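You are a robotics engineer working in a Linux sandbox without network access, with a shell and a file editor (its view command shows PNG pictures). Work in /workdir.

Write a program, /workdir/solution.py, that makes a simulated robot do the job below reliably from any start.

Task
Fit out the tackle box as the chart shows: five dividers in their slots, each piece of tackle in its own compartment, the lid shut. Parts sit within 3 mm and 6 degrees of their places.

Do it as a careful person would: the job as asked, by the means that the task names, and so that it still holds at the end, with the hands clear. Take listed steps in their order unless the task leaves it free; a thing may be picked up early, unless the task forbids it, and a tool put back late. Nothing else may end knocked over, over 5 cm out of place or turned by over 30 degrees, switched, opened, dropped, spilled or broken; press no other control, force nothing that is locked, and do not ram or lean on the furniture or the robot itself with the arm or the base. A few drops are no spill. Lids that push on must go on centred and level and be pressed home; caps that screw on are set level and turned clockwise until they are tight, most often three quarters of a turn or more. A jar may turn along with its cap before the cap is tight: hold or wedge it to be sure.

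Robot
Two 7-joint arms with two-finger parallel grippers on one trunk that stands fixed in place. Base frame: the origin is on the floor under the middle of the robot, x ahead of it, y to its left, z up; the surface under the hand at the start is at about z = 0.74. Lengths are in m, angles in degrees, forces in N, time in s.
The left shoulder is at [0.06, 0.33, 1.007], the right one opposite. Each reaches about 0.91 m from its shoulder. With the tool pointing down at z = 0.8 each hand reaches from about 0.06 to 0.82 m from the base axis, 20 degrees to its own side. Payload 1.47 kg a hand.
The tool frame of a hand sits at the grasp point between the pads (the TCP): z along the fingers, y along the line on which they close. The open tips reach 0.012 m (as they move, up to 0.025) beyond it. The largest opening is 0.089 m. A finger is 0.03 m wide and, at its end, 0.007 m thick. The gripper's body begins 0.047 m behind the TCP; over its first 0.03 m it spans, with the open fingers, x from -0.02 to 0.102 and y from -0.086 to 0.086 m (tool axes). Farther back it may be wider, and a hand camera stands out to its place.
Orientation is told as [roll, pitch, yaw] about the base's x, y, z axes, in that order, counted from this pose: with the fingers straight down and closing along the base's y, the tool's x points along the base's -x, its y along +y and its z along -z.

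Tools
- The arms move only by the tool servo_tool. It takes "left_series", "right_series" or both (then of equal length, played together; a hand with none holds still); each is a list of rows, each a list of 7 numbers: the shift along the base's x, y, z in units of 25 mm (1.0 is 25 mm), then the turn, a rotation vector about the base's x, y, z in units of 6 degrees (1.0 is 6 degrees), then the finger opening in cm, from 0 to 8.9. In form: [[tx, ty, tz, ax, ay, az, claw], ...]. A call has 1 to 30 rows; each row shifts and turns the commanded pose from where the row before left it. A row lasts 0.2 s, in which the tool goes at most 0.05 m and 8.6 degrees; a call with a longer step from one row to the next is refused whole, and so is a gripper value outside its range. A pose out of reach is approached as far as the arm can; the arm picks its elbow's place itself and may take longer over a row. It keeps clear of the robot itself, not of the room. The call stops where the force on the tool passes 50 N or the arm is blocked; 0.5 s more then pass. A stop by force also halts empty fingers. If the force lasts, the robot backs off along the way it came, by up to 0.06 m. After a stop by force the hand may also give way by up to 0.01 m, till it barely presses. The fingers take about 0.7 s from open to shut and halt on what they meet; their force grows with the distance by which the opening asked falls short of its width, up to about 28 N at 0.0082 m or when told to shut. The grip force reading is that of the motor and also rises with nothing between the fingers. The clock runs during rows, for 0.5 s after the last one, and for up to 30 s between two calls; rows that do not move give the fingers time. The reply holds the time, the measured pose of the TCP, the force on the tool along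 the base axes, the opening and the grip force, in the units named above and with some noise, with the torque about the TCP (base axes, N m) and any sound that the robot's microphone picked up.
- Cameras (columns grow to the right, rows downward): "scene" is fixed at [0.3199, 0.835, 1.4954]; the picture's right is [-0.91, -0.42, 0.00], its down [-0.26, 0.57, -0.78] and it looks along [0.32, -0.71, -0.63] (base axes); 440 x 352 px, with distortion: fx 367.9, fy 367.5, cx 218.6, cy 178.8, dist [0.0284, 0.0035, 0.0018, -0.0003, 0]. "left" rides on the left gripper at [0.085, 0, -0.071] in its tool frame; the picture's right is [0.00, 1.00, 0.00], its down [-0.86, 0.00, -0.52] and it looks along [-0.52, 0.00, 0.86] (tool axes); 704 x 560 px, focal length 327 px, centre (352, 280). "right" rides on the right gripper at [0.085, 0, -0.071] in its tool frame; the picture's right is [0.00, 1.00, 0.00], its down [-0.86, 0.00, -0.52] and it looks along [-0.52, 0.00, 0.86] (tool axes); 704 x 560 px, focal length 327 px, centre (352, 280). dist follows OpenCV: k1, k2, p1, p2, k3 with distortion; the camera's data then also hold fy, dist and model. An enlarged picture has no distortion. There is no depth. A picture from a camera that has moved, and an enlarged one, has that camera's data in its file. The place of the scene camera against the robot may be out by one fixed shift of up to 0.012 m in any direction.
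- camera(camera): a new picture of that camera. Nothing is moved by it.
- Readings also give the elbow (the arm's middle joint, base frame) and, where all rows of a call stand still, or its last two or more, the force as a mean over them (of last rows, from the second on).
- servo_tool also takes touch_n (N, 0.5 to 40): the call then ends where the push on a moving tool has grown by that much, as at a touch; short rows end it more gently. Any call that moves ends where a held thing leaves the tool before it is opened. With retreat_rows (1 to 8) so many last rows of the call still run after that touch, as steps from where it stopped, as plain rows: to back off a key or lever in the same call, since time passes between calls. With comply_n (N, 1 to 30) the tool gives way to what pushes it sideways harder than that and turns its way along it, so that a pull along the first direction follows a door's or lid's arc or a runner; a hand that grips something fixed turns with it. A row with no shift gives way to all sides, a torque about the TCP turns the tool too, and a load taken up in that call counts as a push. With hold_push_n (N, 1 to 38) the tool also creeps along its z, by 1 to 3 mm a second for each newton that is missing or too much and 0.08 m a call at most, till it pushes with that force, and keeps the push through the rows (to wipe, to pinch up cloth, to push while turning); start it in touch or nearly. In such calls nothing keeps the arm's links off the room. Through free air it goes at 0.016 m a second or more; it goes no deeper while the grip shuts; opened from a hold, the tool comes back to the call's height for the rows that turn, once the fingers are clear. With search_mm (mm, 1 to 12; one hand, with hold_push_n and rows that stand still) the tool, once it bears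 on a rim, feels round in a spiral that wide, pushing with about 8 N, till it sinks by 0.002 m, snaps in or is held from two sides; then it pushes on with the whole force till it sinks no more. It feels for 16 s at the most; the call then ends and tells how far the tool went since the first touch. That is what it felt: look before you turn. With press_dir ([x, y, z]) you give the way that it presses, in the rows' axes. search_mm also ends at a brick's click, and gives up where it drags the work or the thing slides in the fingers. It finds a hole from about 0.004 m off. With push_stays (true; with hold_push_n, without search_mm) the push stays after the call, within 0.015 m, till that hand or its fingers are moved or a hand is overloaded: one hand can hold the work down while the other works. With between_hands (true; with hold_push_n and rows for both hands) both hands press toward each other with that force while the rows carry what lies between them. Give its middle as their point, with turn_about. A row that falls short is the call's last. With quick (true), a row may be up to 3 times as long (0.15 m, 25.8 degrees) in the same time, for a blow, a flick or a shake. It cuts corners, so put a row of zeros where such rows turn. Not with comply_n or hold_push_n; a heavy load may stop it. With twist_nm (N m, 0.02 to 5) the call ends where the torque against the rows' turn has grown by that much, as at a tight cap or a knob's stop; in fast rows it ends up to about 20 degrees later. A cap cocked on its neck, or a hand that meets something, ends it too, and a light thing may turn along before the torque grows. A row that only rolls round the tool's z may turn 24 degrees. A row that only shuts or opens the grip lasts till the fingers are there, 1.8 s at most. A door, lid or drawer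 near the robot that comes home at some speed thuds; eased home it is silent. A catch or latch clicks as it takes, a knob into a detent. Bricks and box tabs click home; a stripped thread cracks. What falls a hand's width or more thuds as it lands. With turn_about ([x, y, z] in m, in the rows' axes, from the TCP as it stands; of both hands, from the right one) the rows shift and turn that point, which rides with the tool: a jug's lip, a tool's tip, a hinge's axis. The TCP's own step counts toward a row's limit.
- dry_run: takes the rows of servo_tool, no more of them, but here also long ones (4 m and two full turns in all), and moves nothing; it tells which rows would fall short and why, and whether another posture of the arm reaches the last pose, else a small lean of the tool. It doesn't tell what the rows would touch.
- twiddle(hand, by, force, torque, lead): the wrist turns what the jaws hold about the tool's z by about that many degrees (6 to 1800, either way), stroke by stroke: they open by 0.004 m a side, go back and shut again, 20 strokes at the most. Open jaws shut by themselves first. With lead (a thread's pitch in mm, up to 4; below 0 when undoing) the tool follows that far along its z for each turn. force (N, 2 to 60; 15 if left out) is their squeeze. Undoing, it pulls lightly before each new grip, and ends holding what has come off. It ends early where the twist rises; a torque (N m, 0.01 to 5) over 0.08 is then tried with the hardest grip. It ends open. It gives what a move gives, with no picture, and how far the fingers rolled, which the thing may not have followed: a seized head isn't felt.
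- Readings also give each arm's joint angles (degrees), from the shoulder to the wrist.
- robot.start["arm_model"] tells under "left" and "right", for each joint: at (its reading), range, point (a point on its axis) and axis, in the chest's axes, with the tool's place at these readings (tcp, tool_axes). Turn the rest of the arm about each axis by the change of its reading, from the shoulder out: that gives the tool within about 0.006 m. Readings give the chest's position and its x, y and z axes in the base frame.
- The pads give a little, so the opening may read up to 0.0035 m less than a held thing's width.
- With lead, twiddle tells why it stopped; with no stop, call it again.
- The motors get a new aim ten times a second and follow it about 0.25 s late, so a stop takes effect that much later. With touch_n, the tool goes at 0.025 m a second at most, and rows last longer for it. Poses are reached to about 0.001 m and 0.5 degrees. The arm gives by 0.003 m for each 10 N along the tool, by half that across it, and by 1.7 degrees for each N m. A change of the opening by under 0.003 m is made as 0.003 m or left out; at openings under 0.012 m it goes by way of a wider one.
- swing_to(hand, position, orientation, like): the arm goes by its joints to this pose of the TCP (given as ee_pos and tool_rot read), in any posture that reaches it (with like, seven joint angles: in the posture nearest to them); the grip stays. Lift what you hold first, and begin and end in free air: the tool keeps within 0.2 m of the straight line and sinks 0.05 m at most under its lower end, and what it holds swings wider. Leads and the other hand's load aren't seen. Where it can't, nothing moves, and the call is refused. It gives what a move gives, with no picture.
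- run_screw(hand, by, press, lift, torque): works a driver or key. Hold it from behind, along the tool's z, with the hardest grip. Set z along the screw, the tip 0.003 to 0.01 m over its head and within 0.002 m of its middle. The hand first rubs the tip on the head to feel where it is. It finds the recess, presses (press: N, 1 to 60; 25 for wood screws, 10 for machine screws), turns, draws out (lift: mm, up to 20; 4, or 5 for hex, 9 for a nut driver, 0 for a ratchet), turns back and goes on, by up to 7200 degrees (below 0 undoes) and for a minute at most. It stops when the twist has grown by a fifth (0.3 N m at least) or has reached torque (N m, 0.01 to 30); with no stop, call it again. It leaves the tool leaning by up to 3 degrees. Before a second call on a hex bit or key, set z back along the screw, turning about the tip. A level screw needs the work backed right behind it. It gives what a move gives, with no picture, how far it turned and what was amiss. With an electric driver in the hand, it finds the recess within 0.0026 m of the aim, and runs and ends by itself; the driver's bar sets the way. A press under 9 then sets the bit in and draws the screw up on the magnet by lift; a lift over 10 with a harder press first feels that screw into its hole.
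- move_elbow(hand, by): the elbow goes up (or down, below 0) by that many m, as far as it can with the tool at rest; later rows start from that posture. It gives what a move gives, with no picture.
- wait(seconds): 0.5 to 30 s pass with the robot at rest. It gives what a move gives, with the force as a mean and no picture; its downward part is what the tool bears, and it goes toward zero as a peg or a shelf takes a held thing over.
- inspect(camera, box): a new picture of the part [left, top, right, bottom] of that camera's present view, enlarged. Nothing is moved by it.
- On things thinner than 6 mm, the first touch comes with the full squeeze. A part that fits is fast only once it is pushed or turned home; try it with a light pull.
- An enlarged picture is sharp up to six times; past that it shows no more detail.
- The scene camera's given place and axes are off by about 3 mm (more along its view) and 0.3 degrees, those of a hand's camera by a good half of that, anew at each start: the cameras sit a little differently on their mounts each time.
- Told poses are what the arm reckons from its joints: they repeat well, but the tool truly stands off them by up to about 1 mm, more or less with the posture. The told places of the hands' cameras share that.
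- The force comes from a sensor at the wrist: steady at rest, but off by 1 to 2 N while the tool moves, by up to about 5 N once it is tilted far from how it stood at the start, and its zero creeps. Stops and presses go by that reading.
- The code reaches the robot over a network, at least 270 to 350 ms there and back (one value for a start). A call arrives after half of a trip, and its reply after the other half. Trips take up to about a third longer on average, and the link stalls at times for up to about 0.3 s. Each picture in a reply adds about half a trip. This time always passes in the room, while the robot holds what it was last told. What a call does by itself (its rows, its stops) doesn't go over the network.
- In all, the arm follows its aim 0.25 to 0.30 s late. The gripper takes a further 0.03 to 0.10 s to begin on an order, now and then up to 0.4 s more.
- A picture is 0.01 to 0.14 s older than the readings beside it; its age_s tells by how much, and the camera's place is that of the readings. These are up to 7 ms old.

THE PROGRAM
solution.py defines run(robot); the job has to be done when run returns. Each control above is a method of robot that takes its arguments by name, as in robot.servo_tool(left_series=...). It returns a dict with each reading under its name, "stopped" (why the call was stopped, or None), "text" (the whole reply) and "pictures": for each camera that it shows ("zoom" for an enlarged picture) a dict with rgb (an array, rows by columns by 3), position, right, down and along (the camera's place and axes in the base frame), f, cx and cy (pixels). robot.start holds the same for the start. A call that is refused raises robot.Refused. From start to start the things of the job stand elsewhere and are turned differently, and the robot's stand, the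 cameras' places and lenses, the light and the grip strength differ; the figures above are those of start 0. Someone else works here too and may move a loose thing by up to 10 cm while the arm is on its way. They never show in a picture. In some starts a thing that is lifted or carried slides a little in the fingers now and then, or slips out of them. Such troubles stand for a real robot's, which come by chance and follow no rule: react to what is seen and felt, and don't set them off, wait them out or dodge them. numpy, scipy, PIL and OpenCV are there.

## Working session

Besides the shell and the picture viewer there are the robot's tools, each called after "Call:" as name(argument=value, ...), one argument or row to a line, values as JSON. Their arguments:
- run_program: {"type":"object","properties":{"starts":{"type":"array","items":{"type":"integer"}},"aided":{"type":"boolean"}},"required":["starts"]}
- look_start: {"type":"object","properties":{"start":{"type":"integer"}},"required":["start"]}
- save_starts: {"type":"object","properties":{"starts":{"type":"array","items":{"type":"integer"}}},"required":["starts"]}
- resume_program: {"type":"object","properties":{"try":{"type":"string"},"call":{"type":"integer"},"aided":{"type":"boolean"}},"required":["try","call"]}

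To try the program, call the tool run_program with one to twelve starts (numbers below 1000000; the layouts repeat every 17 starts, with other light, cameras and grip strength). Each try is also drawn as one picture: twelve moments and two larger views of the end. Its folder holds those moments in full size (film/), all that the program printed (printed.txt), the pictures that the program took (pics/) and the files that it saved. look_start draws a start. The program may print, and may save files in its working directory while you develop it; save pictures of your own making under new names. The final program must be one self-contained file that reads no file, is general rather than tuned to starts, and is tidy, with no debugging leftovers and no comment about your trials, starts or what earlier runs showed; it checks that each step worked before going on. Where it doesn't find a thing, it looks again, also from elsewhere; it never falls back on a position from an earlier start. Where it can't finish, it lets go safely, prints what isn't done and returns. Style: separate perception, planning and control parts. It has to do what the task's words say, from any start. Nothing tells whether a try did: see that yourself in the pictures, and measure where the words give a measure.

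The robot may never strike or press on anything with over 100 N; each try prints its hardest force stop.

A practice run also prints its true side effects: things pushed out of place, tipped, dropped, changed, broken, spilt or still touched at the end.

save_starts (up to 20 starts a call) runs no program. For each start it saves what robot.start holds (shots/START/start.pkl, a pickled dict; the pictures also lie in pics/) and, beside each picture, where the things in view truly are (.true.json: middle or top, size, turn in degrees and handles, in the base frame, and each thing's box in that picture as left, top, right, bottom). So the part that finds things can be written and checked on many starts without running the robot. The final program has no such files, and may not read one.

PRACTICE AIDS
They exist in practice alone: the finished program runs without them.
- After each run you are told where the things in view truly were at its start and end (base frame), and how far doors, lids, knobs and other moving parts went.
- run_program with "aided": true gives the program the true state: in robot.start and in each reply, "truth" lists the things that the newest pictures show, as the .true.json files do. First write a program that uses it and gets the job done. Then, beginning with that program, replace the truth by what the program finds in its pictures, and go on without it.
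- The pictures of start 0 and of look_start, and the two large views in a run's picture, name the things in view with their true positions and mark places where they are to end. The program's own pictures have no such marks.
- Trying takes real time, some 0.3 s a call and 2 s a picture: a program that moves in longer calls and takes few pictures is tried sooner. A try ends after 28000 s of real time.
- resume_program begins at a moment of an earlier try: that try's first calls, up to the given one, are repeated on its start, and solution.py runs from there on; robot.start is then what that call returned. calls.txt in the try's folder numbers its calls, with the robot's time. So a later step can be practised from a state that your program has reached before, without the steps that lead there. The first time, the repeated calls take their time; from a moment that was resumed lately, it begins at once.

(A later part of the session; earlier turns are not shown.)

```bash
cd /workdir; cat src/c_view.py src/e_things.py
```

```text
# ======================================================================================================================
# Perception
# ======================================================================================================================

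TINTS = 80


def white_point(picture):
    """A camera's colour cast, from the pale parts of one of its pictures."""
    rgb = cv2.GaussianBlur(np.asarray(picture["rgb"], np.float32) / 255, (0, 0), 1.5).reshape(-1, 3)
    high, low = rgb.max(1), rgb.min(1)
    pale = rgb[(high > 0.35) & (high < 0.95) & (low > 0.78 * high)]
    white = np.median(pale, 0) if len(pale) > 500 else np.ones(3, np.float32)
    return white / white.mean()


class View:
    """A hand camera's picture with the camera's pose, corrected for its colour cast and the error of its mount."""

    def __init__(self, picture, side, mount_error, white, hands):
        axes = np.column_stack([picture["right"], picture["down"], picture["along"]])
        self.told = Pose(np.array(picture["position"], float), Rotation.from_matrix(axes).as_matrix())
        self.camera = self.told @ mount_error
        self.focal = float(picture["f"])
        self.centre = np.array([picture["cx"], picture["cy"]], float) - 0.5
        self.rgb = np.asarray(picture["rgb"], np.float32) / 255 / white
        self.hue, self.sat, self.val = cv2.split(cv2.cvtColor(cv2.GaussianBlur(self.rgb, (0, 0), 0.8),
                                                              cv2.COLOR_RGB2HSV))
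        self.side, self.hands, self._masks = side, list(hands), {}

    @cached_property
    def tint(self):
        """Each pixel's colour, apart from its brightness, as two indices below TINTS."""
        level = np.log(cv2.GaussianBlur(self.rgb, (0, 0), 0.8) + 0.04)
        return np.clip((level[..., [0, 2]] - level[..., [1]]) / 0.03 + TINTS / 2, 0, TINTS - 1).astype(np.uint8)

    def project(self, points):
        local = self.camera.local(points)
        return local[..., :2] / np.maximum(local[..., 2:], 1e-3) * self.focal + self.centre

    def rays(self, pixels):
        flat = (np.asarray(pixels, float) - self.centre) / self.focal
        return np.concatenate([flat, np.ones_like(flat[..., :1])], -1) @ self.camera.R.T

    def on_level(self, pixels, z):
        rays = self.rays(pixels)
        return self.camera.p + rays * (z - self.camera.p[2]) / np.minimum(rays[..., 2:], -1e-3)

    def sample(self, image, points, outside=0.0):
        """The image's values where the points appear."""
        pixels = self.project(points)
        return ndimage.map_coordinates(np.asarray(image, np.float32), [pixels[..., 1], pixels[..., 0]], order=1,
                                       cval=outside)

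    def hidden(self, pixels, depth, blocks=()):
        """Which pixels lie outside the picture, or show a hand or one of the blocks nearer than the depth."""
        rays, size = self.rays(pixels), np.array(self.val.shape[::-1])
        result = ((pixels < 2) | (pixels > size - 3)).any(-1)
        for block in [*self.hands, *blocks]:
            result |= block.grown(0.0015).entry(self.camera.p, rays) < depth
        return result

    def pixel(self, point):
        return np.clip(np.round(self.project(point)), 0, np.array(self.val.shape[::-1]) - 1).astype(int)

    def faces(self, point, radius):
        """Whether a ball round the point comes into the picture."""
        depth = self.depth(point)
        return depth > 0.04 and np.linalg.norm(self.project(point) - self.pixel(point)) < radius * self.focal / depth

    def depth(self, point):
        return self.camera.local(point)[..., 2]

    def colour(self, hue, sat=(0, 1), val=(0, 1)):
        """The mask of pixels within the given ranges."""
        if (hue, sat, val) not in self._masks:
            self._masks[hue, sat, val] = (((self.hue - hue[0]) % 360 <= hue[1] - hue[0]) & (self.sat >= sat[0])
                                          & (self.sat <= sat[1]) & (self.val >= val[0])
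                                          & (np.minimum(self.val, 1) <= val[1]))
        return self._masks[hue, sat, val]

    def own_colour(self, kind):
        return self.colour(*kind.colour) | self.colour(*kind.glare) if kind.glare else self.colour(*kind.colour)


# ---- Loose things ----------------------------------------------------------------------------------------------------

@dataclass(eq=False)
class Sighting:
    """Where a thing was seen, and how well its outline there matches the views (0 to 1; 0 for a mere guess)."""
    kind: Kind
    pose: Pose
    match: float = 0.0
    views: tuple = ()

    def adopt(self, other):
        self.pose, self.match, self.views = other.pose, other.match, other.views

    def distance(self, points):
        local = self.pose.local(points)
        return np.min([(local @ faces[:, :3].T + faces[:, 3]).max(-1) for faces in self.kind.faces], 0)


def outlines(view, kind, pose):
    """The convex outline of each of the thing's parts in the picture."""
    pixels = [view.project(pose.apply(part)) for part in kind.parts]
    return [part[cv2.convexHull(part.astype(np.float32), returnPoints=False)[:, 0]] for part in pixels]


def outline_distance(view, kind, pose, pixels):
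    """How far, in mm, the pixels lie outside the thing's outline."""
    distances = []
    for corners in outlines(view, kind, pose):
        normals = (np.roll(corners, -1, 0) - corners) @ [[0, -1], [1, 0]]
        normals /= np.linalg.norm(normals, axis=1, keepdims=True) + 1e-9
        distances.append((pixels @ normals.T - (corners * normals).sum(1)).max(1))
    return np.min(distances, 0) * 1000 * view.depth(pose.p) / view.focal


def drawn(view, kind, pose, margin=0.0):
    """The mask of the pixels that the thing, grown by a margin, would cover."""
    mask, width = np.zeros(view.val.shape, np.uint8), round(2 * margin * view.focal / max(view.depth(pose.p), 0.03))
    for corners in outlines(view, kind, pose):
        corners = np.round(np.clip(corners, -4000, 4000) * 8).astype(np.int32)
        cv2.fillConvexPoly(mask, corners, 1, shift=3)
        if width > 1:
            cv2.polylines(mask, [corners], True, 1, width, shift=3)
    return mask > 0


def disc(pixels):
    return cv2.getStructuringElement(cv2.MORPH_ELLIPSE, (2 * int(max(pixels, 1)) + 1,) * 2)


def silhouette(view, kind, pose, reach):
    """The mask of what shows of the thing within reach of where it is expected.

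    That is its own colour, and whatever is joined to it and unlike the ground round about.
    """
    near = drawn(view, kind, pose, reach)
    own = near & view.own_colour(kind)
    mask = own.copy()
    if kind.mottled and own.any() and not near.all():
        ring, ground = drawn(view, kind, pose, reach + 0.005) & ~near, np.zeros((TINTS, TINTS), np.float32)
        np.add.at(ground, tuple(view.tint[ring].T), 1)
        common = cv2.GaussianBlur(ground, (0, 0), 1) > 0.002 * ground.sum()
        mask[near] |= ndimage.distance_transform_edt(~common)[tuple(view.tint[near].T)] > 1.5
        mask[near] |= (view.sat[near] < 0.16) & (view.val[near] > 1.3 * np.percentile(view.val[ring], 80))
    size = view.focal / max(view.depth(pose.p), 0.03) / 1000
    mask = cv2.morphologyEx(cv2.medianBlur(mask.astype(np.uint8), 3), cv2.MORPH_CLOSE, disc(size))
    _, labels = cv2.connectedComponents(mask)
    votes = np.bincount(labels[own & drawn(view, kind, pose, reach / 2)], minlength=2)
    votes[0] = 0
    return np.isin(labels, np.flatnonzero(votes > 0.05 * votes.max()))


def border(view, kind, pose, reach, blocks):
    """Up to some 120 pixels on the true border of the thing's silhouette."""
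    contours, _ = cv2.findContours(silhouette(view, kind, pose, reach).astype(np.uint8), cv2.RETR_EXTERNAL,
                                   cv2.CHAIN_APPROX_NONE)
    pixels = np.concatenate([np.zeros((0, 1, 2), int), *contours])[:, 0]
    inner = cv2.erode(drawn(view, kind, pose, reach).astype(np.uint8), disc(1))
    pixels = pixels[inner[pixels[:, 1], pixels[:, 0]] > 0][::len(pixels) // 120 + 1].astype(float)
    return pixels[is_shown(view, kind, pose, pixels, blocks)]


def is_shown(view, kind, pose, pixels, blocks):
    """At which of the pixels nothing stands between the camera and the thing."""
    front = Block(pose, kind.half).grown(0.004).entry(view.camera.p, view.rays(pixels)) + 0.007
    return ~view.hidden(pixels, np.minimum(front, view.depth(pose.p) + min(kind.half[1:].max(), 0.01)), blocks)


def overlap(view, kind, pose, blocks):
    """The shares of the thing's outline that show its own colour and its silhouette, and that should show it."""
    model, seen = drawn(view, kind, pose), silhouette(view, kind, pose, 0.008)
    if kind.form != "plate":
        seen = ndimage.binary_fill_holes(seen)
    rows, columns = np.nonzero(model | seen)
    stride = len(rows) // 1500 + 1
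    shown = is_shown(view, kind, pose, np.column_stack([columns, rows])[::stride].astype(float), blocks)
    at = rows[::stride][shown], columns[::stride][shown]
    whole = max(model.sum(), *(cv2.contourArea(corners.astype(np.float32)) for corners in outlines(view, kind, pose)))
    return np.array([(model & view.own_colour(kind))[at].sum(), (model & seen)[at].sum(), shown.sum()]) * stride / (
        whole + 1)


def match(views, kind, pose, blocks=()):
    coloured, common, union = np.sum([overlap(view, kind, pose, blocks) for view in views], 0)
    return float(min(common, coloured / kind.coloured) / (union + 0.08))


def fit_thing(views, kind, guess, slack, blocks=(), reaches=(0.012, 0.004), axes=None):
    """The sighting near a guess whose outline fits the views.

    slack tells how far off the guess may be, in mm along and degrees about the axes (its own if none are given).
    """
    axes = guess.R if axes is None else axes

    def pose(v):
        return guess.turned(axes @ v[3:]).shifted(axes @ v[:3] / 1000)

    def misfit(v):
        off = np.concatenate([outline_distance(view, kind, pose(v), pixels) for view, pixels in zip(views, borders)])
        return np.concatenate([soft * np.arcsinh(off / soft), 2 * v / slack])

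    values, views = np.zeros(6), [view for view in views if view.faces(guess.p, kind.half.max())]
    for reach in reaches:
        borders, soft = [border(view, kind, pose(values), reach, blocks) for view in views], 125 * reach
        if sum(map(len, borders)) < 12:
            return Sighting(kind, guess)
        values = least_squares(lambda v: misfit(v - 100), values + 100, method="lm", diff_step=1e-4, xtol=1e-5,
                               ftol=1e-3, max_nfev=150).x - 100
    return Sighting(kind, pose(values), match(views, kind, pose(values), blocks), tuple(views))


LYING_SLACK = np.array([20, 20, 0.05, 0.1, 0.1, 20])


def slack_of(kind, views):
    """How far off a guess at a thing that lies about may be; one view alone tells little about its height."""
    slack = {"long": [20, 20, 4, 3, 10, 30], "round": [20, 20, 4, 12, 12, 5], "plate": [20, 20, 4, 10, 10, 30],
             "board": [50, 50, 0.1, 0.1, 0.1, 30]}[kind.form]
    return np.array(slack, float) * (1 if len(views) > 1 else np.array([1, 1, 0.1, 0.3, 0.3, 1]))


def postures(kind, middle, yaw):
    """The ways in which a thing may lie whose colour shows round a middle, stretched along a yaw."""
    if kind.form == "long":
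        return [level_pose(*middle, yaw + flip) @ Pose(np.array([-kind.mark, 0, 0])) for flip in (0, 180)]
    if kind.form == "round":
        tilt = 30 if kind is SPOOL else 90
        return [Pose(middle)] + [Pose(middle, spin(way) @ turn([0, tilt, 0])) for way in range(0, 360, 60)]
    return [level_pose(*middle, yaw), *(Pose(middle, spin(yaw + way) @ turn([90, 0, 0])) for way in (0, 90))]


def colour_patches(view, kind, blocks=()):
    """The middle, on the level at which things lie, and the yaw of each patch of the kind's colour and size."""
    own = cv2.morphologyEx(view.own_colour(kind).astype(np.uint8), cv2.MORPH_OPEN, np.ones((2, 2)))
    _, labels, stats, middles = cv2.connectedComponentsWithStats(cv2.morphologyEx(own, cv2.MORPH_CLOSE, disc(1)))
    level, found = BOARD_Z + 0.004, []
    for index in np.flatnonzero(stats[1:, cv2.CC_STAT_AREA] > 20) + 1:
        middle = view.on_level(middles[index], level)
        depth = view.depth(middle)
        share = stats[index, cv2.CC_STAT_AREA] * (depth / view.focal) ** 2 / (4 * np.prod(np.sort(kind.half)[1:]))
        if (0.2 * kind.coloured < share < 2 and (WORK_AREA[0] < middle[:2]).all() and (middle[:2] < WORK_AREA[1]).all()
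                and not view.hidden(middles[index][None], depth, blocks)[0]):
            points = view.on_level(np.argwhere(labels == index)[:, ::-1], level)
            found.append((points.mean(0), heading(np.linalg.eigh(np.cov(points[:, :2].T))[1][:, 1]), share))
    return [patch[:2] for patch in sorted(found, key=lambda patch: abs(np.log(patch[2] / 0.7)))[:6]]


def label_up(views, tub):
    """The sighting of the tub, turned so that its z points out of the end with the white label."""
    votes = 0.0
    for view, end in product(views, (-1, 1)):
        spots = tub.pose.apply(np.pad(grid(*[np.linspace(-0.006, 0.006, 5)] * 2), ((0, 0), (0, 1)),
                                      constant_values=end * TUB.half[2]))
        facing = end * tub.pose.R[:, 2] @ unit(view.camera.p - spots[12])
        if facing > 0.15 and not view.hidden(view.project(spots), view.depth(spots)).all():
            votes += end * facing * (view.sample(view.sat < 0.25, spots).mean() - 0.3)
    return tub if votes >= 0 else replace(tub, pose=tub.pose @ Pose(R=turn([180, 0, 0])))


def search_thing(views, kind, blocks=()):
    """The sightings, best first, that fit the patches of the kind's colour in the views."""
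    sightings = []
    for view in views[::-1]:
        for middle, yaw in colour_patches(view, kind, blocks):
            if any(sighting.match > 0.75 and drawn(view, kind, sighting.pose)[tuple(view.pixel(middle)[::-1])]
                   for sighting in sightings):
                continue
            guesses = postures(kind, middle, yaw)[:1 if kind.form == "round" else None]
            rough = [fit_thing([view], kind, guess, slack_of(kind, [view]), blocks, (0.012,)) for guess in guesses]
            fits = [fit_thing(views, kind, one.pose, slack_of(kind, views), blocks, (0.02, 0.008, 0.004))
                    for one in rough if one.match > 0.35]
            if fits and kind.form == "round" and fits[0].match > 0.5:
                tilted = [fit_thing(views, kind, guess, slack_of(kind, views), blocks, (0.006, 0.004))
                          for guess in postures(kind, fits[0].pose.p, yaw)[1:]]
                fits += [replace(one, match=one.match - 0.01) for one in tilted]
            sightings += fits
    sightings = [label_up(views, sighting) if kind is TUB else sighting for sighting in sightings]
    return sorted(sightings, key=lambda sighting: -sighting.match)


def sight_again(views, thing, blocks):
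    """The best sighting in the views of a thing that is expected at a pose, or None.

    A thing that was just set down most likely lies as it was left.
    """
    kind = thing.kind
    if kind is DIVIDER:
        unchanged = fit_thing(views, kind, thing.pose, LYING_SLACK, blocks, (0.012, 0.004), np.eye(3))
        if unchanged.match > 0.6:
            return unchanged
    near = fit_thing(views, kind, thing.pose, slack_of(kind, views), blocks)
    trust = 0.15 if thing.match == 0 and kind.form == "long" and near.pose.apart(thing.pose)[0] < 0.008 else 0.02
    found = [one for one in search_thing(views, kind, blocks) if one.pose.apart(thing.pose)[0] < 0.2]
    best = max([near, *found], key=lambda one: one.match + trust * (one is near))
    if best.match + trust * (best is near) < 0.52:
        return None
    return label_up(views, best) if kind is TUB else best


def settle(views, thing, levels, blocks):
    """The sighting refined by knowing that a thing lies on one of the levels, and flat where it looks nearly so."""
    kind, pose = thing.kind, thing.pose
    if kind.form == "long":
        pitch = np.degrees(np.arcsin(-pose.R[2, 0]))
        pose = level_pose(*pose.p, pose.yaw) @ Pose(R=turn([0, pitch if abs(pitch - kind.pitch) > 4 else kind.pitch, 0]))
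    else:
        upward = max((sign * axis for axis in pose.R.T[2 if kind.form == "round" else 0:] for sign in (-1, 1)),
                     key=lambda axis: axis[2])
        if angle_between(upward, UP) < (30 if kind is SINKER else 12):
            pose = pose.turned(swing(upward, UP))
    lowest = pose.apply(kind.points)[:, 2].min()
    level = min(levels, key=lambda z: abs(z + 0.001 - lowest))
    lying, gap = fit_lying(views, kind, kind.resting(pose, level), blocks), abs(level + 0.001 - lowest)
    return lying if gap < 0.0045 or (gap < 0.01 and lying.match > thing.match - 0.08) else thing


def fit_lying(views, kind, pose, blocks):
    """The sighting near a pose whose height and tilt are known."""
    return fit_thing(views, kind, pose, LYING_SLACK, blocks, (0.004,), np.eye(3))


def sight_in_place(views, thing, blocks):
    """The sighting of a thing if the views show it about where it was seen before, else None."""
    kind = thing.kind
    now = fit_thing(views, kind, thing.pose, slack_of(kind, views[:1]), blocks, (0.007, 0.004))
    shift, angle = now.pose.apart(thing.pose)
    shows = now.match > (0.2 if kind is DIVIDER else min(0.45, 0.7 * thing.match))
    return now if shows and shift < 0.007 and (angle < 12 or kind.form == "round") else None


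def sight_held(views, kind, expected, axes, blocks):
    """The sighting of a thing between fingers that close along the y of the axes, along which it can't slide.

    Tackle is partly hidden or shaded there; it counts as having slid only where the views leave no doubt.
    """
    seen = fit_thing(views, kind, expected, np.array([8, 0.7, 8, 1.5, 10, 1.5]), blocks, (0.012, 0.005, 0.0025), axes)
    unmoved = Sighting(kind, expected, match(views, kind, expected, blocks))
    shift, angle = seen.pose.apart(expected)
    plain = seen.match > unmoved.match + 0.1 and (kind.form == "round" or shift > 0.0065 or angle > 8)
    return seen if seen.match > 0.5 and (plain or kind is DIVIDER) else unmoved


def is_gone(views, thing, blocks):
    """Whether the views show the place of an earlier sighting without the thing."""
    facing = [view for view in views if view.faces(thing.pose.p, 0.0)]
    coloured, _, shown = sum((overlap(view, thing.kind, thing.pose, blocks) for view in facing), np.zeros(3))
    return thing.match == 0 or (shown > 0.6 and coloured < 0.3 * thing.kind.coloured * shown)


def distinct(things):
    """The sightings without those that repeat an earlier one."""
    return [thing for number, thing in enumerate(things)
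            if all(thing.pose.apart(earlier.pose)[0] > 0.025 for earlier in things[:number])]


def racked_dividers(views, rack, blocks):
    """Sightings of the dividers that stand in the rack."""
    places = rack_places(rack)
    others = [[Block(other, DIVIDER.half) for other in places if other is not place] + rack_blocks(rack)[1:]
              for place in places]
    return [fit_thing(views, DIVIDER, place, np.array([4, 1, 0.05, 0.1, 0.1, 1]), [*blocks, *hiding], (0.006, 0.003))
            for place, hiding in zip(places, others)]


def is_seated(views, seat, blocks):
    """Whether the views show a divider's top edge just where it lies when the divider is right down in a seat."""
    edge, verdicts = seat.apply(grid(np.linspace(-0.018, 0.018, 9), [0.0], [DIVIDER.half[2]])), []
    for view in views:
        across = unit(cross(seat.R[:, 0], view.camera.p - edge[4]))
        across *= np.copysign(1, across[2])
        shown = edge[~view.hidden(view.project(edge), view.depth(edge) - 0.004, blocks)]
        if len(shown) > 4:
            margin = 0.003 + DIVIDER.half[1] * abs(across @ seat.R[:, 1]) + 2 * view.depth(edge[4]) / view.focal
            on = view.sample(view.own_colour(DIVIDER) | view.colour(*SHINING_EDGE), shown - 0.001 * across[2] * across)
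            beyond = view.sample(view.own_colour(DIVIDER), shown + margin * across)
            verdicts.append(on.mean() > 0.5 and beyond.mean() < 0.3)
    return bool(verdicts) and all(verdicts)


def lid_angle(views, box):
    """How far the lid stands open, by where its tab shows; None if it doesn't."""
    tab = grid(np.linspace(-TAB_END + 0.002, -LID_LENGTH - 0.002, 4), np.linspace(-0.017, 0.017, 9), [0.002])
    angles = np.arange(0, 131.0)
    points = np.array([lid_frame(box, angle).apply(tab) for angle in angles])
    shares = [view.sample(view.own_colour(DIVIDER), points).mean(1) for view in views]
    score = np.mean(shares, 0)
    return float(angles[score > score.max() - 0.05].mean()) if score.max() > 0.3 else None


PLAN_CELL = 0.003


def plan_of(views, colour, z, blocks=()):
    """A plan of the level z over the work area: 1 where most of the views that show a place show that colour there."""
    axes = [np.arange(low, high, PLAN_CELL) for low, high in WORK_AREA.T]
    points = np.pad(grid(*axes), ((0, 0), (0, 1)), constant_values=z)
    votes = sum((view.sample(view.colour(*colour), points, 0.5) - 0.5) * (view.depth(points) > 0.05)
                * ~view.hidden(view.project(points), view.depth(points), blocks) for view in views)
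    return (votes > 0.1).reshape(len(axes[0]), -1).astype(np.uint8)


def bare_table(views):
    """A plan that tells how far round each place the views show nothing but the table's top."""
    plan = cv2.morphologyEx(plan_of(views, TABLE_WOOD, TABLE_Z), cv2.MORPH_CLOSE, disc(1))
    return ndimage.distance_transform_edt(np.pad(plan, 1))[1:-1, 1:-1] * PLAN_CELL


def find_board(views, kind, blocks=()):
    """The best sighting of a board of light wood, or None."""
    plan, cell = plan_of(views, LIGHT_WOOD, BOARD_Z, blocks), PLAN_CELL
    plan = cv2.morphologyEx(cv2.morphologyEx(plan, cv2.MORPH_CLOSE, disc(1)), cv2.MORPH_OPEN, disc(3))
    sightings = []
    for contour in cv2.findContours(plan, cv2.RETR_EXTERNAL, cv2.CHAIN_APPROX_NONE)[0]:
        if 0.4 < cv2.contourArea(contour) * cell ** 2 / (4 * kind.half[0] * kind.half[1]) < 1.7:
            middle, _, yaw = cv2.minAreaRect((contour[:, 0, ::-1] * cell + WORK_AREA[0]).astype(np.float32))
            sightings += [fit_thing(views, kind, level_pose(*middle, BOARD_Z - kind.half[2], wrap(yaw + way, 180)),
                                    slack_of(kind, views), blocks, (0.03, 0.012, 0.004)) for way in (0, 90)]
    best = max(sightings, key=lambda sighting: sighting.match, default=None)
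    return best if best and best.match > 0.6 else None
```

```bash
cd /workdir; cat src/j_plan.py; cat dev/hooks.py; cat dev/sc.py; cat dev/lg.sh; cat dev/trk.py; ls runs | tail -8
```

```text
# ======================================================================================================================
# Planning
# ======================================================================================================================

@dataclass(frozen=True, eq=False)
class Reach:
    """What one arm can reach, from its model."""
    shoulder: np.ndarray
    length: float
    wrist_back: float
    wrist_aside: float
    sign: int

    @staticmethod
    def of(readings, side):
        model = readings["arm_model"][side]
        points = np.array(model["point"])
        wrist = Pose(np.array(model["tcp"]), np.array(model["tool_axes"]).T).local(points[5])
        length = np.linalg.norm(points[3] - points[1]) + np.linalg.norm(points[5] - points[3])
        return Reach(points[1] + readings["chest position"], length, -wrist[2], np.hypot(*wrist[:2]),
                     1 if side == "left" else -1)

    def spare(self, tool):
        """How much farther the arm could stretch at that pose."""
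        shoulder = tool.local(self.shoulder)
        return self.length - np.hypot(shoulder[2] + self.wrist_back, np.hypot(*shoulder[:2]) - self.wrist_aside)

    def middle_yaw(self, tool):
        """The yaw at which the last joint is in the middle of its range of nearly one turn."""
        return heading(tool.p - self.wrist_back * tool.R[:, 2] - self.shoulder) + 180 * self.sign

    def within(self, tool, spare=0.02):
        """The pose, drawn toward the shoulder until the arm has that much to spare."""
        toward = unit((self.shoulder - tool.p) * [1, 1, 0])
        poses = (tool.shifted(toward * way) for way in np.arange(0, 0.4, 0.01))
        return next((pose for pose in poses if self.spare(pose) >= spare), tool)

    def strain(self, tool):
        """A cost for a pose that stretches the arm or winds up the wrist; infinite out of reach."""
        spare = self.spare(tool)
        if spare < 0.012:
            return np.inf
        spare_turn = 180 - abs(wrap(lean_and_yaw(tool.R)[1] - self.middle_yaw(tool)))
        return 150 * max(0.035 - spare, 0) + max(25 - spare_turn, 0) * (0.15 if spare > 0.08 else 0.4)

    def sweep(self, start, yaw, goals, step, turn_step=8.0):
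        """Poses along straight moves through the goals, which turn the way round that the last joint allows."""
        poses = []
        for goal in goals:
            lean, (last_lean, last_yaw) = lean_and_yaw(start.R)[0], lean_and_yaw(goal.R)
            last_yaw, middle = yaw + wrap(last_yaw - yaw), self.middle_yaw(goal)
            if abs(last_yaw - middle) > 183 and (abs(last_yaw - yaw) > 20 or np.linalg.norm(goal.p - start.p) > 0.12):
                last_yaw = middle + wrap(last_yaw - middle)
            angle = np.hypot(np.linalg.norm(last_lean - lean), last_yaw - yaw) + 0.3 * np.linalg.norm(last_lean - lean)
            count = int(np.ceil(max(np.linalg.norm(goal.p - start.p) / step, angle / turn_step, 1)))
            poses += [Pose(start.p + t * (goal.p - start.p),
                           turn(lean + t * (last_lean - lean)) @ spin(yaw + t * (last_yaw - yaw)) @ FINGERS_DOWN)
                      for t in np.arange(1, count + 1) / count]
            start, yaw = goal, last_yaw
        return poses


def lean_cost(rise):
    """A cost for a tool whose fingers point along a direction with that z."""
    return (np.degrees(np.arccos(np.clip(-rise, -1, 1))) / 12) ** 2


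@lru_cache(maxsize=None)
def hand_points(fifths_of_mm):
    gap = fifths_of_mm / 5000
    return (np.concatenate([block.surface(0.004) for block in finger_blocks(gap)]),
            np.concatenate([block.surface(0.014) for block in body_blocks(gap)]))


def finger_points(tool, gap):
    return tool.apply(hand_points(round(gap * 5000))[0])


def body_points(tool, gap):
    return tool.apply(hand_points(round(gap * 5000))[1])


def distances(points, obstacles, enough):
    """The least distance of the points from each obstacle that may be nearer than enough; below 0 inside it."""
    middle = (points.min(0) + points.max(0)) / 2
    radius = np.linalg.norm(points - middle, axis=1).max()
    return (float(obstacle.distance(points).min()) for obstacle in obstacles
            if obstacle.distance(middle) - radius < enough)


def clearance(points, obstacles, enough=0.03):
    return min([enough, *distances(points, obstacles, enough)])


def is_clear(points, obstacles, margin):
    return all(distance >= margin for distance in distances(points, obstacles, margin))


def hand_clearance(tool, gap, obstacles, enough=0.03):
    return clearance(body_points(tool, gap), obstacles, clearance(finger_points(tool, gap), obstacles, enough))


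def nearby(obstacles, point, radius):
    """The obstacles within a radius of a point, nearest first."""
    return sorted((obstacle for obstacle in obstacles if obstacle.distance(point) < radius),
                  key=lambda obstacle: obstacle.distance(point))


# ---- dev hooks
import pickle as _pk, time as _tm, traceback as _tb
_S=dict(n=0,truth={},job=None,t0=_tm.time(),div=[],log=open('log.txt','w'),stops=0)
_KEY={'minnow':'minnow','pencil':'pencil','crank':'crank','popper':'popper','sinker':'sinker','bead tub':'tub','float':'float','leader spool':'spool','divider':'yellow divider'}
def _log(*a):
    print('[%d %.0fs]'%(_S['n'],_S['job'].rig.readings['t'] if _S['job'] else 0),*a,file=_S['log'],flush=True)
_print=print
def print(*a,**k):
    if 'file' not in k: _print('[%d]'%_S['n'],*[str(x)[:150] for x in a]); _log('PRINT',*a)
    else: _print(*a,**k)
_call=Rig.call
def _c(self,control,**a):
    _S['n']+=1
    if _S['n']==_S.get('limit',1150): raise KeyboardInterrupt
    r=_call(self,control,**a)
    if r.get('truth') and control in('camera','inspect'):
        _S['last']=r['truth']
    extra=[l[:160] for l in r['text'].split('\n') if control=='servo_tool' and not l.startswith(('left_','right_','chest','t:')) and 'joints allow' not in l and l.strip()]
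    if extra: _log('  reply',str(extra)[:130])
    if control=='dry_run' and 'fall short' in r['text']: _log('  dry',r['text'][:200].replace('\n',' '))
    if control=='swing_to': _log('unwound',a['hand'],_v(r[a['hand']+'_joint angles']))
    return r
Rig.call=_c
_look=Hand.look
def _l(self,at=None,zoom=1.0):
    v=_look(self,at,zoom); sc=_S['job'].scene; v.n=_S['n']; v.truth=_S.get('last')
    if _S.get('keep',True):
        _pk.dump(dict(pic=dict(rgb=(v.rgb*self.white*255).round().astype(np.uint8),position=v.camera.p,right=v.camera.R[:,0],down=v.camera.R[:,1],along=v.camera.R[:,2],f=v.focal,cx=v.centre[0]+.5,cy=v.centre[1]+.5),white=self.white,hands=[(b.pose.p,b.pose.R,b.half) for b in v.hands],truth=v.truth,box=sc.box and (sc.box.p,sc.box.R),side=self.side,seated=set(sc.seated),things=[(t.kind.name,t.pose.p,t.pose.R,t.match) for t in sc.things],tool=(self.pose.p,self.pose.R),load=self.load and (self.load.kind.name,self.load.pose.p,self.load.pose.R,self.load.width),board=sc.board and (sc.board.p,sc.board.R),rack=sc.rack and (sc.rack.p,sc.rack.R)),open('v%03d.pkl'%v.n,'wb'))
    return v
Hand.look=_l
def _tr(kind,p):
    c=[t for t in (_S.get('last') or []) if _KEY[kind.name] in t['name']]
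    return min(c,key=lambda t:np.linalg.norm(np.array(t['centre'])-p)) if c else None
def _v(a): return ','.join('%.0f'%x for x in a)
def _err(kind,pose):
    t=_tr(kind,pose.p); tilt=angle_between(pose.R[:,2],UP)
    if not t: return 'at %s y%.0f t%.0f'%(_v(pose.p*1000),pose.yaw,tilt)
    return 'err %s yaw %.0f tilt %.0f/%s'%(_v((pose.p-t['centre'])*1000),wrap(pose.yaw-t['yaw']-(90 if kind is DIVIDER else 180),180 if kind is DIVIDER else 360) if kind.form!='round' else 0,tilt,t['tilt'])
def _wrap(cls,name,after=None,before=None):
    f=getattr(cls,name); static=isinstance(cls.__dict__[name],staticmethod)
    def g(*a,**k):
        if before: before(*a,**k)
        t=_tm.time(); r=f(*a,**k); _S['dt']=_tm.time()-t
        if after: after(r,*a,**k)
        return r
    setattr(cls,name,staticmethod(g) if static else g)
def _t(p): return '%s y%.0f l%.0f'%(_v(p.p*1000),lean_and_yaw(p.R)[1],angle_between(p.R[:,2],-UP))
def _inbox(s,t):
    if t.kind is DIVIDER or not s.scene.is_over_box(t.pose.p): return ''
    c=s.scene.chart.compartments[t.kind]; return 'OFF %s y%.0f'%(_v((s.scene.box.local(t.pose.p)-c.middle)[:2]*1000),wrap(t.pose.yaw-s.scene.box.yaw-90))
_wrap(Scout,'inspect',lambda r,s,t:_log('inspect',r,t.kind.name,'m%.2f'%t.match,_err(t.kind,t.pose),_inbox(s,t),[v.n for v in t.views]))
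_wrap(Scout,'confirm',lambda r,s,h,t:_log('confirm',r,'m%.2f %s'%(t.match,_err(t.kind,t.pose))))
_wrap(Scout,'in_hand',lambda r,s,h:_log('in_hand',r,_err(h.load.kind,h.pose@h.load.pose),'moved %.1fmm %.1fdeg'%(1000*_S['held'].apart(h.load.pose)[0],_S['held'].apart(h.load.pose)[1]),'gap',h.gap),lambda s,h:_S.update(held=h.load.pose))
_wrap(Scout,'survey',lambda r,s,h,k,w=False:_log('survey',h.side,w,' '.join('%s %.2f'%(t.kind.name[:3],t.match) for t in s.scene.things if t.kind in k),'board',s.scene.board and _v(s.scene.board.p*1000),'rack',s.scene.rack and _v(s.scene.rack.p*1000)))
_wrap(Scout,'calibrate',lambda r,s,h:_log('cal',h.side,h.mount_error.p.round(4),turn_vector(h.mount_error.R).round(2),s.scene.box.p.round(4),round(s.scene.box.yaw,1)))
_wrap(Scout,'read_chart',lambda r,s:_log('chart',s.scene.chart.slots,[(c.lane,c.left,c.head) for c in s.scene.chart.compartments.values()]))
_wrap(Scout,'check_slot',lambda r,s,sl,v=None:_log('slot',sl,sl in s.scene.seated,_err(DIVIDER,divider_seat(s.scene.box,*sl))))
_wrap(Handler,'choose',lambda r,s,t,re,b=():_log('choose',t.kind.name,'%.0fs'%_S['dt'],r and '%s %s open %.0f/%.1f -> %s drop %.0f shift %.0f'%(r[0].side,_t(r[1].tool),1000*r[1].opening,1000*r[1].load.width,_t(r[2].tool),1000*r[2].drop,1000*np.linalg.norm(r[2].shift))))
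_wrap(Handler,'pick',lambda r,s,h,t,g:_log('picked gap',h.gap))
_wrap(Handler,'shove',lambda r,s,h,t:print('shove',t.kind.name,r))
_wrap(Handler,'put_on_table',lambda r,s,h,t:print('set down',s.scene.things[-1].kind.name,_v(s.scene.things[-1].pose.p*1000)))
_wrap(Handler,'let_go',None,lambda s,h,o,d:_log('let go',_t(h.pose),'drop %.0f'%(1000*d),'F',h.reading('ft_force')))
_gr=Hand.grip
def _g(self,gap):
    g=self.gap; _gr(self,gap)
    if _S.get('letting'): _log('   grip',g,'ask %.4f'%gap,'->',self.gap)
Hand.grip=_g
_wrap(Handler,'let_go',lambda r,s,h,o,d:(_S.update(letting=0),_log('   lifted F',h.reading('ft_force'))),lambda *a:_S.update(letting=1))
_wrap(Scout,'look_at_lid',lambda r,s:_log('lid',s.scene.lid,[t.get('now') for t in _S.get('last') or [] if 'lid' in t['name']]))
_mb=Scene.move_box
def _m(self,box):
    if self.box is not None and self.box.apart(box)[0]>0.006: print('box moved',_v((box.p-self.box.p)*1000))
    _mb(self,box)
Scene.move_box=_m
_att=Job.attempt
def _a(self,step,*a):
    def g(*a):
        try: return step(*a)
        except (ValueError,cv2.error): _print(_tb.format_exc()[-700:]); raise
    return _att(self,g,*a)
Job.attempt=_a
def _verdict(job):
    T={}
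    for cam in ('scene','left','right'):
        for t in job.rig.call('camera',camera=cam).get('truth') or []: T[t['name'],str(t['centre'])]=t
    T=list(T.values()); b=[t for t in T if t['name']=='tackle box']
    if not b: return
    box=level_pose(*b[0]['centre'][:2],RIM_Z,b[0]['yaw']+90); out=[]
    for k,c in job.scene.chart.compartments.items():
        for t in T:
            if _KEY[k.name] in t['name']:
                d=(box.local(t['centre'])-c.middle)*1000; out.append('%s %.0f,%.0f,%.0f%s t%d'%(k.name[:3],d[0],d[1],d[2]+33-1000*k.half[2],' y%d'%wrap(t['yaw']+180-box.yaw-90) if k.form=='long' else '',t['tilt']))
    _print('END',' | '.join(out),'lid',[t['now'] for t in T if 'lid' in t['name']])
def _main(job): job.do()
def run(robot):
    job=_S['job']=Job(robot)
    try:
        _main(job)
    except (Exception,KeyboardInterrupt): _print(_tb.format_exc()[-900:])
    finally:
        if job.scene.chart: _verdict(job)
        job.finish()
        _print('calls',_S['n'],'t',job.rig.readings['t'],'real %.0f'%(_tm.time()-_S['t0']))
import sys; sys.path.insert(0,'/workdir/dev')
from t_div import *
from t_plan import CELLS,SL
KN={k.name:k for k in (*TACKLE,DIVIDER)}
KEY={'minnow':'minnow','pencil':'pencil','crank':'crank','popper':'popper','sinker':'sinker','bead tub':'tub','float':'float','leader spool':'spool','divider':'yellow divider'}
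def V(run,*ns): return [loadv(glob.glob('/workdir/runs/%s*/'%run)[0]+'v%03d.pkl'%n) for n in ns]
def scene_at(v):
    d=v.d; sc=Scene(Pose(*d['box'])); b=follow_box(v,sc.box)
    sc.seated=set(d['seated']); sc.things=[Sighting(KN[n],Pose(p,R),m) for n,p,R,m in d['things']]
    sc.chart=Chart(SL,{k:Compartment(*c) for k,c in CELLS.items()},Block(Pose(np.array([3.,0,0])),np.ones(3)*.1))
    if d.get('board'): sc.board=Pose(*d['board'])
    if d.get('rack'): sc.rack=Pose(*d['rack'])
    if b is not None: sc.move_box(b)
    return sc
def truth_of(vs,kind,p=None):
    c=[t for v in vs for t in v.d['truth'] or [] if KEY[kind.name] in t['name']]
    return min(c,key=lambda t:0 if p is None else np.linalg.norm(np.array(t['centre'])-p)) if c else None
def fmt(a): return ','.join('%.1f'%x for x in a)
def drawb(v,kind,pose,blocks,reach=0.004,size=0.06,px=240):
    im=(np.clip(v.rgb,0,1)**0.7*255).astype(np.uint8).copy(); q=v.project(pose.p); r=size*v.focal/v.depth(pose.p); k=px/2/r
    M=np.array([[k,0,px/2-k*q[0]],[0,k,px/2-k*q[1]]]); im=cv2.warpAffine(im,M,(px,px),flags=cv2.INTER_CUBIC)
    for o in outlines(v,kind,pose): cv2.polylines(im,[np.round((o*k+M[:,2])*8).astype(np.int32)],True,(0,255,255),1,cv2.LINE_AA,3)
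    for p in border(v,kind,pose,reach,blocks): cv2.circle(im,tuple(np.round(p*k+M[:,2]).astype(int).tolist()),0,(255,0,0),2)
    return im
def mont(n,ims,cols):
    ims=list(ims)
    while len(ims)%cols: ims.append(ims[0]*0)
    save(n,np.vstack([np.hstack(ims[i:i+cols]) for i in range(0,len(ims),cols)])/255)
#!/bin/sh
# usage: lg.sh run from to
grep -v " dry \|grip 0\|lifted F" /workdir/runs/$1*/log.txt | awk -F'[][ ]' -v a=${2:-0} -v b=${3:-9999} '$2>=a && $2<=b' | sed 's/ [0-9]*s\]/]/; s/ (right hand)//; s/ (left hand)//' | cut -c1-${W:-135}
import sys,glob,pickle
last={}
for f in sorted(glob.glob('/workdir/runs/%s*/v*.pkl'%sys.argv[1]),key=lambda f:int(f.split('/v')[-1][:-4])):
    d=pickle.load(open(f,'rb'))
    for t in d['truth'] or []:
        if any(k in t['name'] for k in sys.argv[2:]):
            s=(tuple(round(1000*x) for x in t['centre']),t.get('yaw'),t.get('tilt'))
            o=last.get(t['name'])
            if o is None or max(abs(a-b) for a,b in zip(o[0],s[0]))>1 or abs((o[1] or 0)-(s[1] or 0))>1: print(f.split('/')[-1][:-4],t['name'],s); last[t['name']]=s
022_start4
023_start4
024_start4
025_start12
025_start13
025_start15
025_start4
026_start13
```

```bash
cd /workdir; W=130 dev/lg.sh 025_start12 | grep -n -i -A3 "float" | head -90
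```

```text
77:[315] inspect True float m0.63 err 0,1,-0 yaw 1 tilt 7/11  [312, 315]
78:[316] choose float 2s right 433,-382,772 y-174 l8 open 36/17.6 -> 514,44,773 y-93 l6 drop 0 shift 0
79-[318] confirm False m0.63 err 0,1,-0 yaw 1 tilt 7/11
80:[318] PRINT Setback: the float has moved.
81:[332] inspect False float m0.63 err 0,1,-0 yaw 1 tilt 7/11  []
82-[343] survey right False flo 0.77 board 565,-285,746 rack 564,258,746
83:[355] inspect False float m0.77 err -1,0,2 yaw -0 tilt 10/11  []
84-[372] survey left False  board 565,-285,746 rack 564,258,746
85-[387] survey right True flo 0.78 board 565,-285,746 rack 564,258,746
86:[397] inspect True float m0.38 err -0,0,0 yaw 0 tilt 9/11  [394, 397]
87:[401] choose float 4s right 432,-383,773 y-175 l8 open 36/17.6 -> 516,44,774 y-94 l8 drop 2 shift 0
88-[403] confirm False m0.38 err -0,0,0 yaw 0 tilt 9/11
89:[403] PRINT Setback: the float has moved.
90:[415] inspect True float m0.57 err 0,1,-0 yaw 1 tilt 7/11  [412, 415]
91:[416] choose float 2s right 433,-382,772 y-174 l8 open 36/17.6 -> 516,44,773 y-94 l6 drop 0 shift 0
92-[418] confirm False m0.57 err 0,1,-0 yaw 1 tilt 7/11
93:[418] PRINT Setback: the float has moved.
94:[431] inspect True float m0.62 err 0,-0,-1 yaw -2 tilt 5/11  [428, 431]
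95-[433] unwound right -21,-29,-2,139,-1,71,-162
96:[434] choose float 3s right 433,-384,772 y-177 l8 open 36/17.6 -> 516,43,773 y-94 l4 drop 0 shift 0
97-[436] confirm False m0.62 err 0,-0,-1 yaw -2 tilt 5/11
98:[436] PRINT Setback: the float has moved.
99:[448] inspect False float m0.62 err -3,1,-1 yaw 3 tilt 5/11  []
100-[458] survey right False flo 0.57 board 565,-285,746 rack 564,258,746
101:[468] inspect True float m0.54 err 1,1,-0 yaw 1 tilt 7/11  [465, 468]
102:[469] choose float 2s right 433,-382,772 y-174 l8 open 36/17.6 -> 516,44,773 y-94 l6 drop 0 shift 0
103-[471] confirm False m0.54 err 1,1,-0 yaw 1 tilt 7/11
104:[471] PRINT Setback: the float has moved.
105-[477] inspect True leader spool m0.86 err -1,0,0 yaw 0 tilt 0/0  [474, 477]
106-[478] choose leader spool 1s right 623,-426,770 y-75 l0 open 60/42.0 -> 509,-55,774 y-4 l0 drop 0 shift 0
107-[480] confirm True m0.89 err -1,0,0 yaw 0 tilt 0/0
--
135:[579] inspect True float m0.56 err -1,0,0 yaw -0 tilt 11/11  [575, 579]
136:[583] choose float 4s right 425,-383,772 y-175 l8 open 36/17.6 -> 514,38,774 y-93 l10 drop 0 shift 0
137-[585] confirm False m0.56 err -1,0,0 yaw -0 tilt 11/11
138:[585] PRINT Setback: the float has moved.
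139:[595] inspect True float m0.54 err -3,0,1 yaw 0 tilt 11/11  [591, 595]
140:[596] choose float 2s right 423,-383,772 y-175 l8 open 36/17.6 -> 514,38,774 y-93 l10 drop 0 shift 0
141-[598] confirm False m0.54 err -3,0,1 yaw 0 tilt 11/11
142:[598] PRINT Setback: the float has moved.
143:[608] inspect True float m0.54 err -3,0,1 yaw -0 tilt 11/11  [604, 608]
144:[609] choose float 2s right 423,-384,772 y-175 l8 open 36/17.6 -> 514,38,774 y-93 l10 drop 0 shift 0
145-[611] confirm False m0.54 err -3,0,1 yaw -0 tilt 11/11
146:[611] PRINT Setback: the float has moved.
147:[621] inspect True float m0.54 err -1,0,0 yaw -0 tilt 10/11  [617, 621]
148:[622] choose float 2s right 425,-384,772 y-175 l8 open 36/17.6 -> 514,37,774 y-93 l9 drop 0 shift 0
149-[624] confirm False m0.54 err -1,0,0 yaw -0 tilt 10/11
150:[624] PRINT Setback: the float has moved.
151:[634] inspect True float m0.54 err -3,0,-0 yaw -0 tilt 9/11  [630, 634]
152:[635] choose float 2s right 430,-383,773 y-175 l8 open 36/17.6 -> 515,44,774 y-93 l8 drop 2 shift 0
153-[637] confirm False m0.54 err -3,0,-0 yaw -0 tilt 9/11
154:[637] PRINT Setback: the float has moved.
155:[649] inspect False float m0.54 err 0,0,0 yaw -2 tilt 8/11  []
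156-[659] survey right False flo 0.57 board 565,-285,746 rack 564,258,746
157:[669] inspect True float m0.64 err 1,1,-0 yaw 1 tilt 7/11  [666, 669]
158:[670] choose float 2s right 434,-382,772 y-174 l8 open 36/17.6 -> 515,43,773 y-93 l6 drop 0 shift 0
159-[672] confirm False m0.64 err 1,1,-0 yaw 1 tilt 7/11
160:[672] PRINT Setback: the float has moved.
161:[684] inspect True float m0.59 err 0,-0,-1 yaw -3 tilt 4/11  [681, 684]
162:[685] choose float 2s right 433,-383,771 y-178 l8 open 36/17.6 -> 515,42,773 y-93 l3 drop 0 shift 0
163-[687] confirm True m0.14 err 0,0,-1 yaw 0 tilt 4/11
164-[692] picked gap 0.0173
165-[696] in_hand False err 1,1,-2 yaw 0 tilt 7/0 moved 0.0mm 0.0deg gap 0.0173
--
167:[705] inspect True float m0.77 err 0,-2,-1 yaw -1 tilt 7/19 OFF 2,-2 y2 [702, 705]
168-[711] slot (0, 1) True err -1,1,-0 yaw -0 tilt 0/0
169-[711] slot (0, 4) True err -0,-0,-0 yaw -0 tilt 0/0
170-[711] slot (1, 2) True err -1,-0,-0 yaw 1 tilt 0/0
```

```bash
cd /workdir; W=130 dev/lg.sh 025_start15 30 260 | head -100; python3 dev/trk.py 025_start15 "divider board" | head -20
```

```text
[39] survey right False min 0.87 pen 0.88 cra 0.89 pop 0.86 sin 0.75 bea 0.86 flo 0.76 lea 0.93 board 616,-335,746 rack 617,220,74
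[43] choose divider 6s left 618,140,793 y-180 l8 open 21/3.0 -> 607,-112,784 y160 l8 drop 0 shift 0
[45] confirm True m0.68 err 3,0,1 yaw 0 tilt 2/0
[50] picked gap 0.0029
[56] in_hand True err 1,0,-0 yaw 1 tilt 1/0 moved 2.9mm 1.4deg gap 0.0029
[57]   reply ["stopped in row 27: the force on the tool changed by as much as was asked; the commanded pose now lies on the row's 
[62] in_hand True err 0,0,-0 yaw 1 tilt 0/1 moved 1.3mm 0.2deg gap 0.0029
[62] PRINT Setback: the divider can't be put down as it sits in the fingers.
[64] let go 502,2,781 y-112 l9 drop 0 F [-0.6, 0.3, 2.7]
[66] PRINT set down divider 500,-1,756
[73] slot (1, 5) False err 105,-111,4 yaw -88 tilt 0/0
[79] inspect True divider m0.85 err -0,-0,1 yaw -1 tilt 0/0  [76, 79]
[84] choose divider 4s right 501,-1,779 y-113 l0 open 21/3.0 -> 607,-111,783 y160 l0 drop 0 shift 0
[86] confirm True m0.63 err -1,-0,1 yaw -0 tilt 0/0
[91] picked gap 0.0029
[97] in_hand True err -1,1,1 yaw -0 tilt 0/0 moved 0.6mm 0.6deg gap 0.0029
[98] let go 605,-112,783 y160 l0 drop 1 F [0.1, -0.4, 2.0]
[104] slot (1, 5) True err -1,0,-0 yaw -0 tilt 0/0
[107] unwound left -22,-29,-1,139,-1,70,-162
[110] choose divider 4s left 617,180,791 y-180 l0 open 21/3.0 -> 567,-58,783 y160 l0 drop 0 shift 0
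[112] confirm True m0.60 err 3,1,1 yaw -1 tilt 3/0
[117] picked gap 0.0029
[121] in_hand True err 1,-0,-0 yaw 1 tilt 0/0 moved 2.2mm 1.7deg gap 0.0029
[122] let go 570,-58,783 y158 l1 drop 0 F [-0.6, 1.0, 2.8]
[128] slot (0, 4) True err 1,1,-0 yaw 1 tilt 0/0
[129] choose divider 0s left 615,220,793 y180 l8 open 21/3.0 -> 683,-61,784 y-21 l8 drop 0 shift 0
[131] confirm False m0.82 err 1,-3,1 yaw 1 tilt 0/0
[131] PRINT Setback: the divider has moved.
[137] inspect True divider m0.71 err 1,1,1 yaw 4 tilt 0/0  [134, 137]
[138] choose divider 0s left 615,224,793 y-177 l8 open 21/3.0 -> 683,-61,784 y-21 l8 drop 0 shift 0
[140] confirm True m0.61 err 2,2,1 yaw 8 tilt 3/0
[145]   reply ['stopped in row 6: the held thing left the tool; the commanded pose is now the measured one']
[145] PRINT Setback: the divider slipped out.
[151] inspect True divider m0.64 err -2,2,-11 yaw 4 tilt 0/0  [148, 151]
[151] choose divider 0s None
[151] choose divider 0s None
[151] choose divider 0s None
[151] PRINT shove divider False
[151] PRINT shove divider False
[151] PRINT Setback: no way to take the divider was found.
[157] inspect True divider m0.75 err 2,1,1 yaw 2 tilt 0/0  [154, 157]
[158] choose divider 0s left 616,225,793 y-170 l8 open 21/3.0 -> 683,-61,784 y-21 l8 drop 0 shift 0
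[160] confirm True m0.60 err 4,1,1 yaw -0 tilt 3/0
[165] picked gap 0.0029
[171] in_hand True err 0,-0,1 yaw -0 tilt 0/0 moved 3.7mm 0.3deg gap 0.0029
[172] let go 680,-59,785 y-21 l8 drop 1 F [0.4, -0.3, 2.2]
[178] slot (2, 3) True err 1,0,-0 yaw 0 tilt 0/0
[179] choose divider 0s left 616,260,791 y-180 l0 open 21/3.0 -> 646,-6,783 y159 l0 drop 0 shift 0
[181] confirm False m0.79 err 4,-8,-0 yaw -8 tilt 0/10
[181] PRINT Setback: the divider has moved.
[187] inspect True divider m0.67 err 1,3,-0 yaw 1 tilt 0/10  [184, 187]
[188] choose divider 0s left 613,271,791 y-171 l0 open 21/3.0 -> 646,-6,783 y159 l0 drop 0 shift 0
[190] confirm True m0.73 err 4,1,-0 yaw 2 tilt 8/10
[195] picked gap 0.0029
[201] in_hand True err 0,-0,-0 yaw 1 tilt 1/1 moved 3.6mm 1.3deg gap 0.0029
[205] in_hand True err 1,-0,0 yaw 1 tilt 0/0 moved 0.5mm 0.6deg gap 0.0029
[206] let go 647,-6,783 y158 l0 drop 1 F [-0.2, 0.2, 2.2]
[212] slot (1, 2) True err 1,0,-0 yaw 1 tilt 0/0
[213] choose divider 0s left 617,300,791 y-180 l0 open 21/3.0 -> 609,50,783 y159 l0 drop 0 shift 0
[215] confirm False m0.86 err 9,-6,1 yaw -10 tilt 0/0
[215] PRINT Setback: the divider has moved.
[221] inspect True divider m0.82 err 1,1,1 yaw 1 tilt 0/0  [218, 221]
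[222] choose divider 0s left 609,307,791 y-169 l0 open 21/3.0 -> 609,50,783 y159 l0 drop 0 shift 0
[224] confirm True m0.69 err 3,1,1 yaw -0 tilt 1/0
[229] picked gap 0.0029
[233] in_hand True err 1,-0,1 yaw 0 tilt 1/0 moved 1.6mm 1.1deg gap 0.0029
[234] let go 610,49,782 y158 l0 drop 1 F [0.0, 0.1, 1.8]
[240] slot (0, 1) True err 1,1,-0 yaw 1 tilt 0/0
[246] inspect True minnow m0.86 err 0,-1,0 yaw 0 tilt 0/0  [243, 246]
[249] choose minnow 2s right 479,-464,767 y-90 l0 open 31/12.6 -> 688,-37,772 y-111 l7 drop 2 shift 0
[251] confirm True m0.87 err 0,-1,0 yaw 0 tilt 0/0
[256] picked gap 0.0125
v004 divider board ((615, 220, 750), -90.0, 0)
v121 divider board ((615, 222, 750), -91.0, 0)
v148 divider board ((615, 224, 750), -81.0, 0)
v167 divider board ((615, 226, 750), -82.0, 0)
v197 divider board ((617, 227, 750), -80.0, 0)
```

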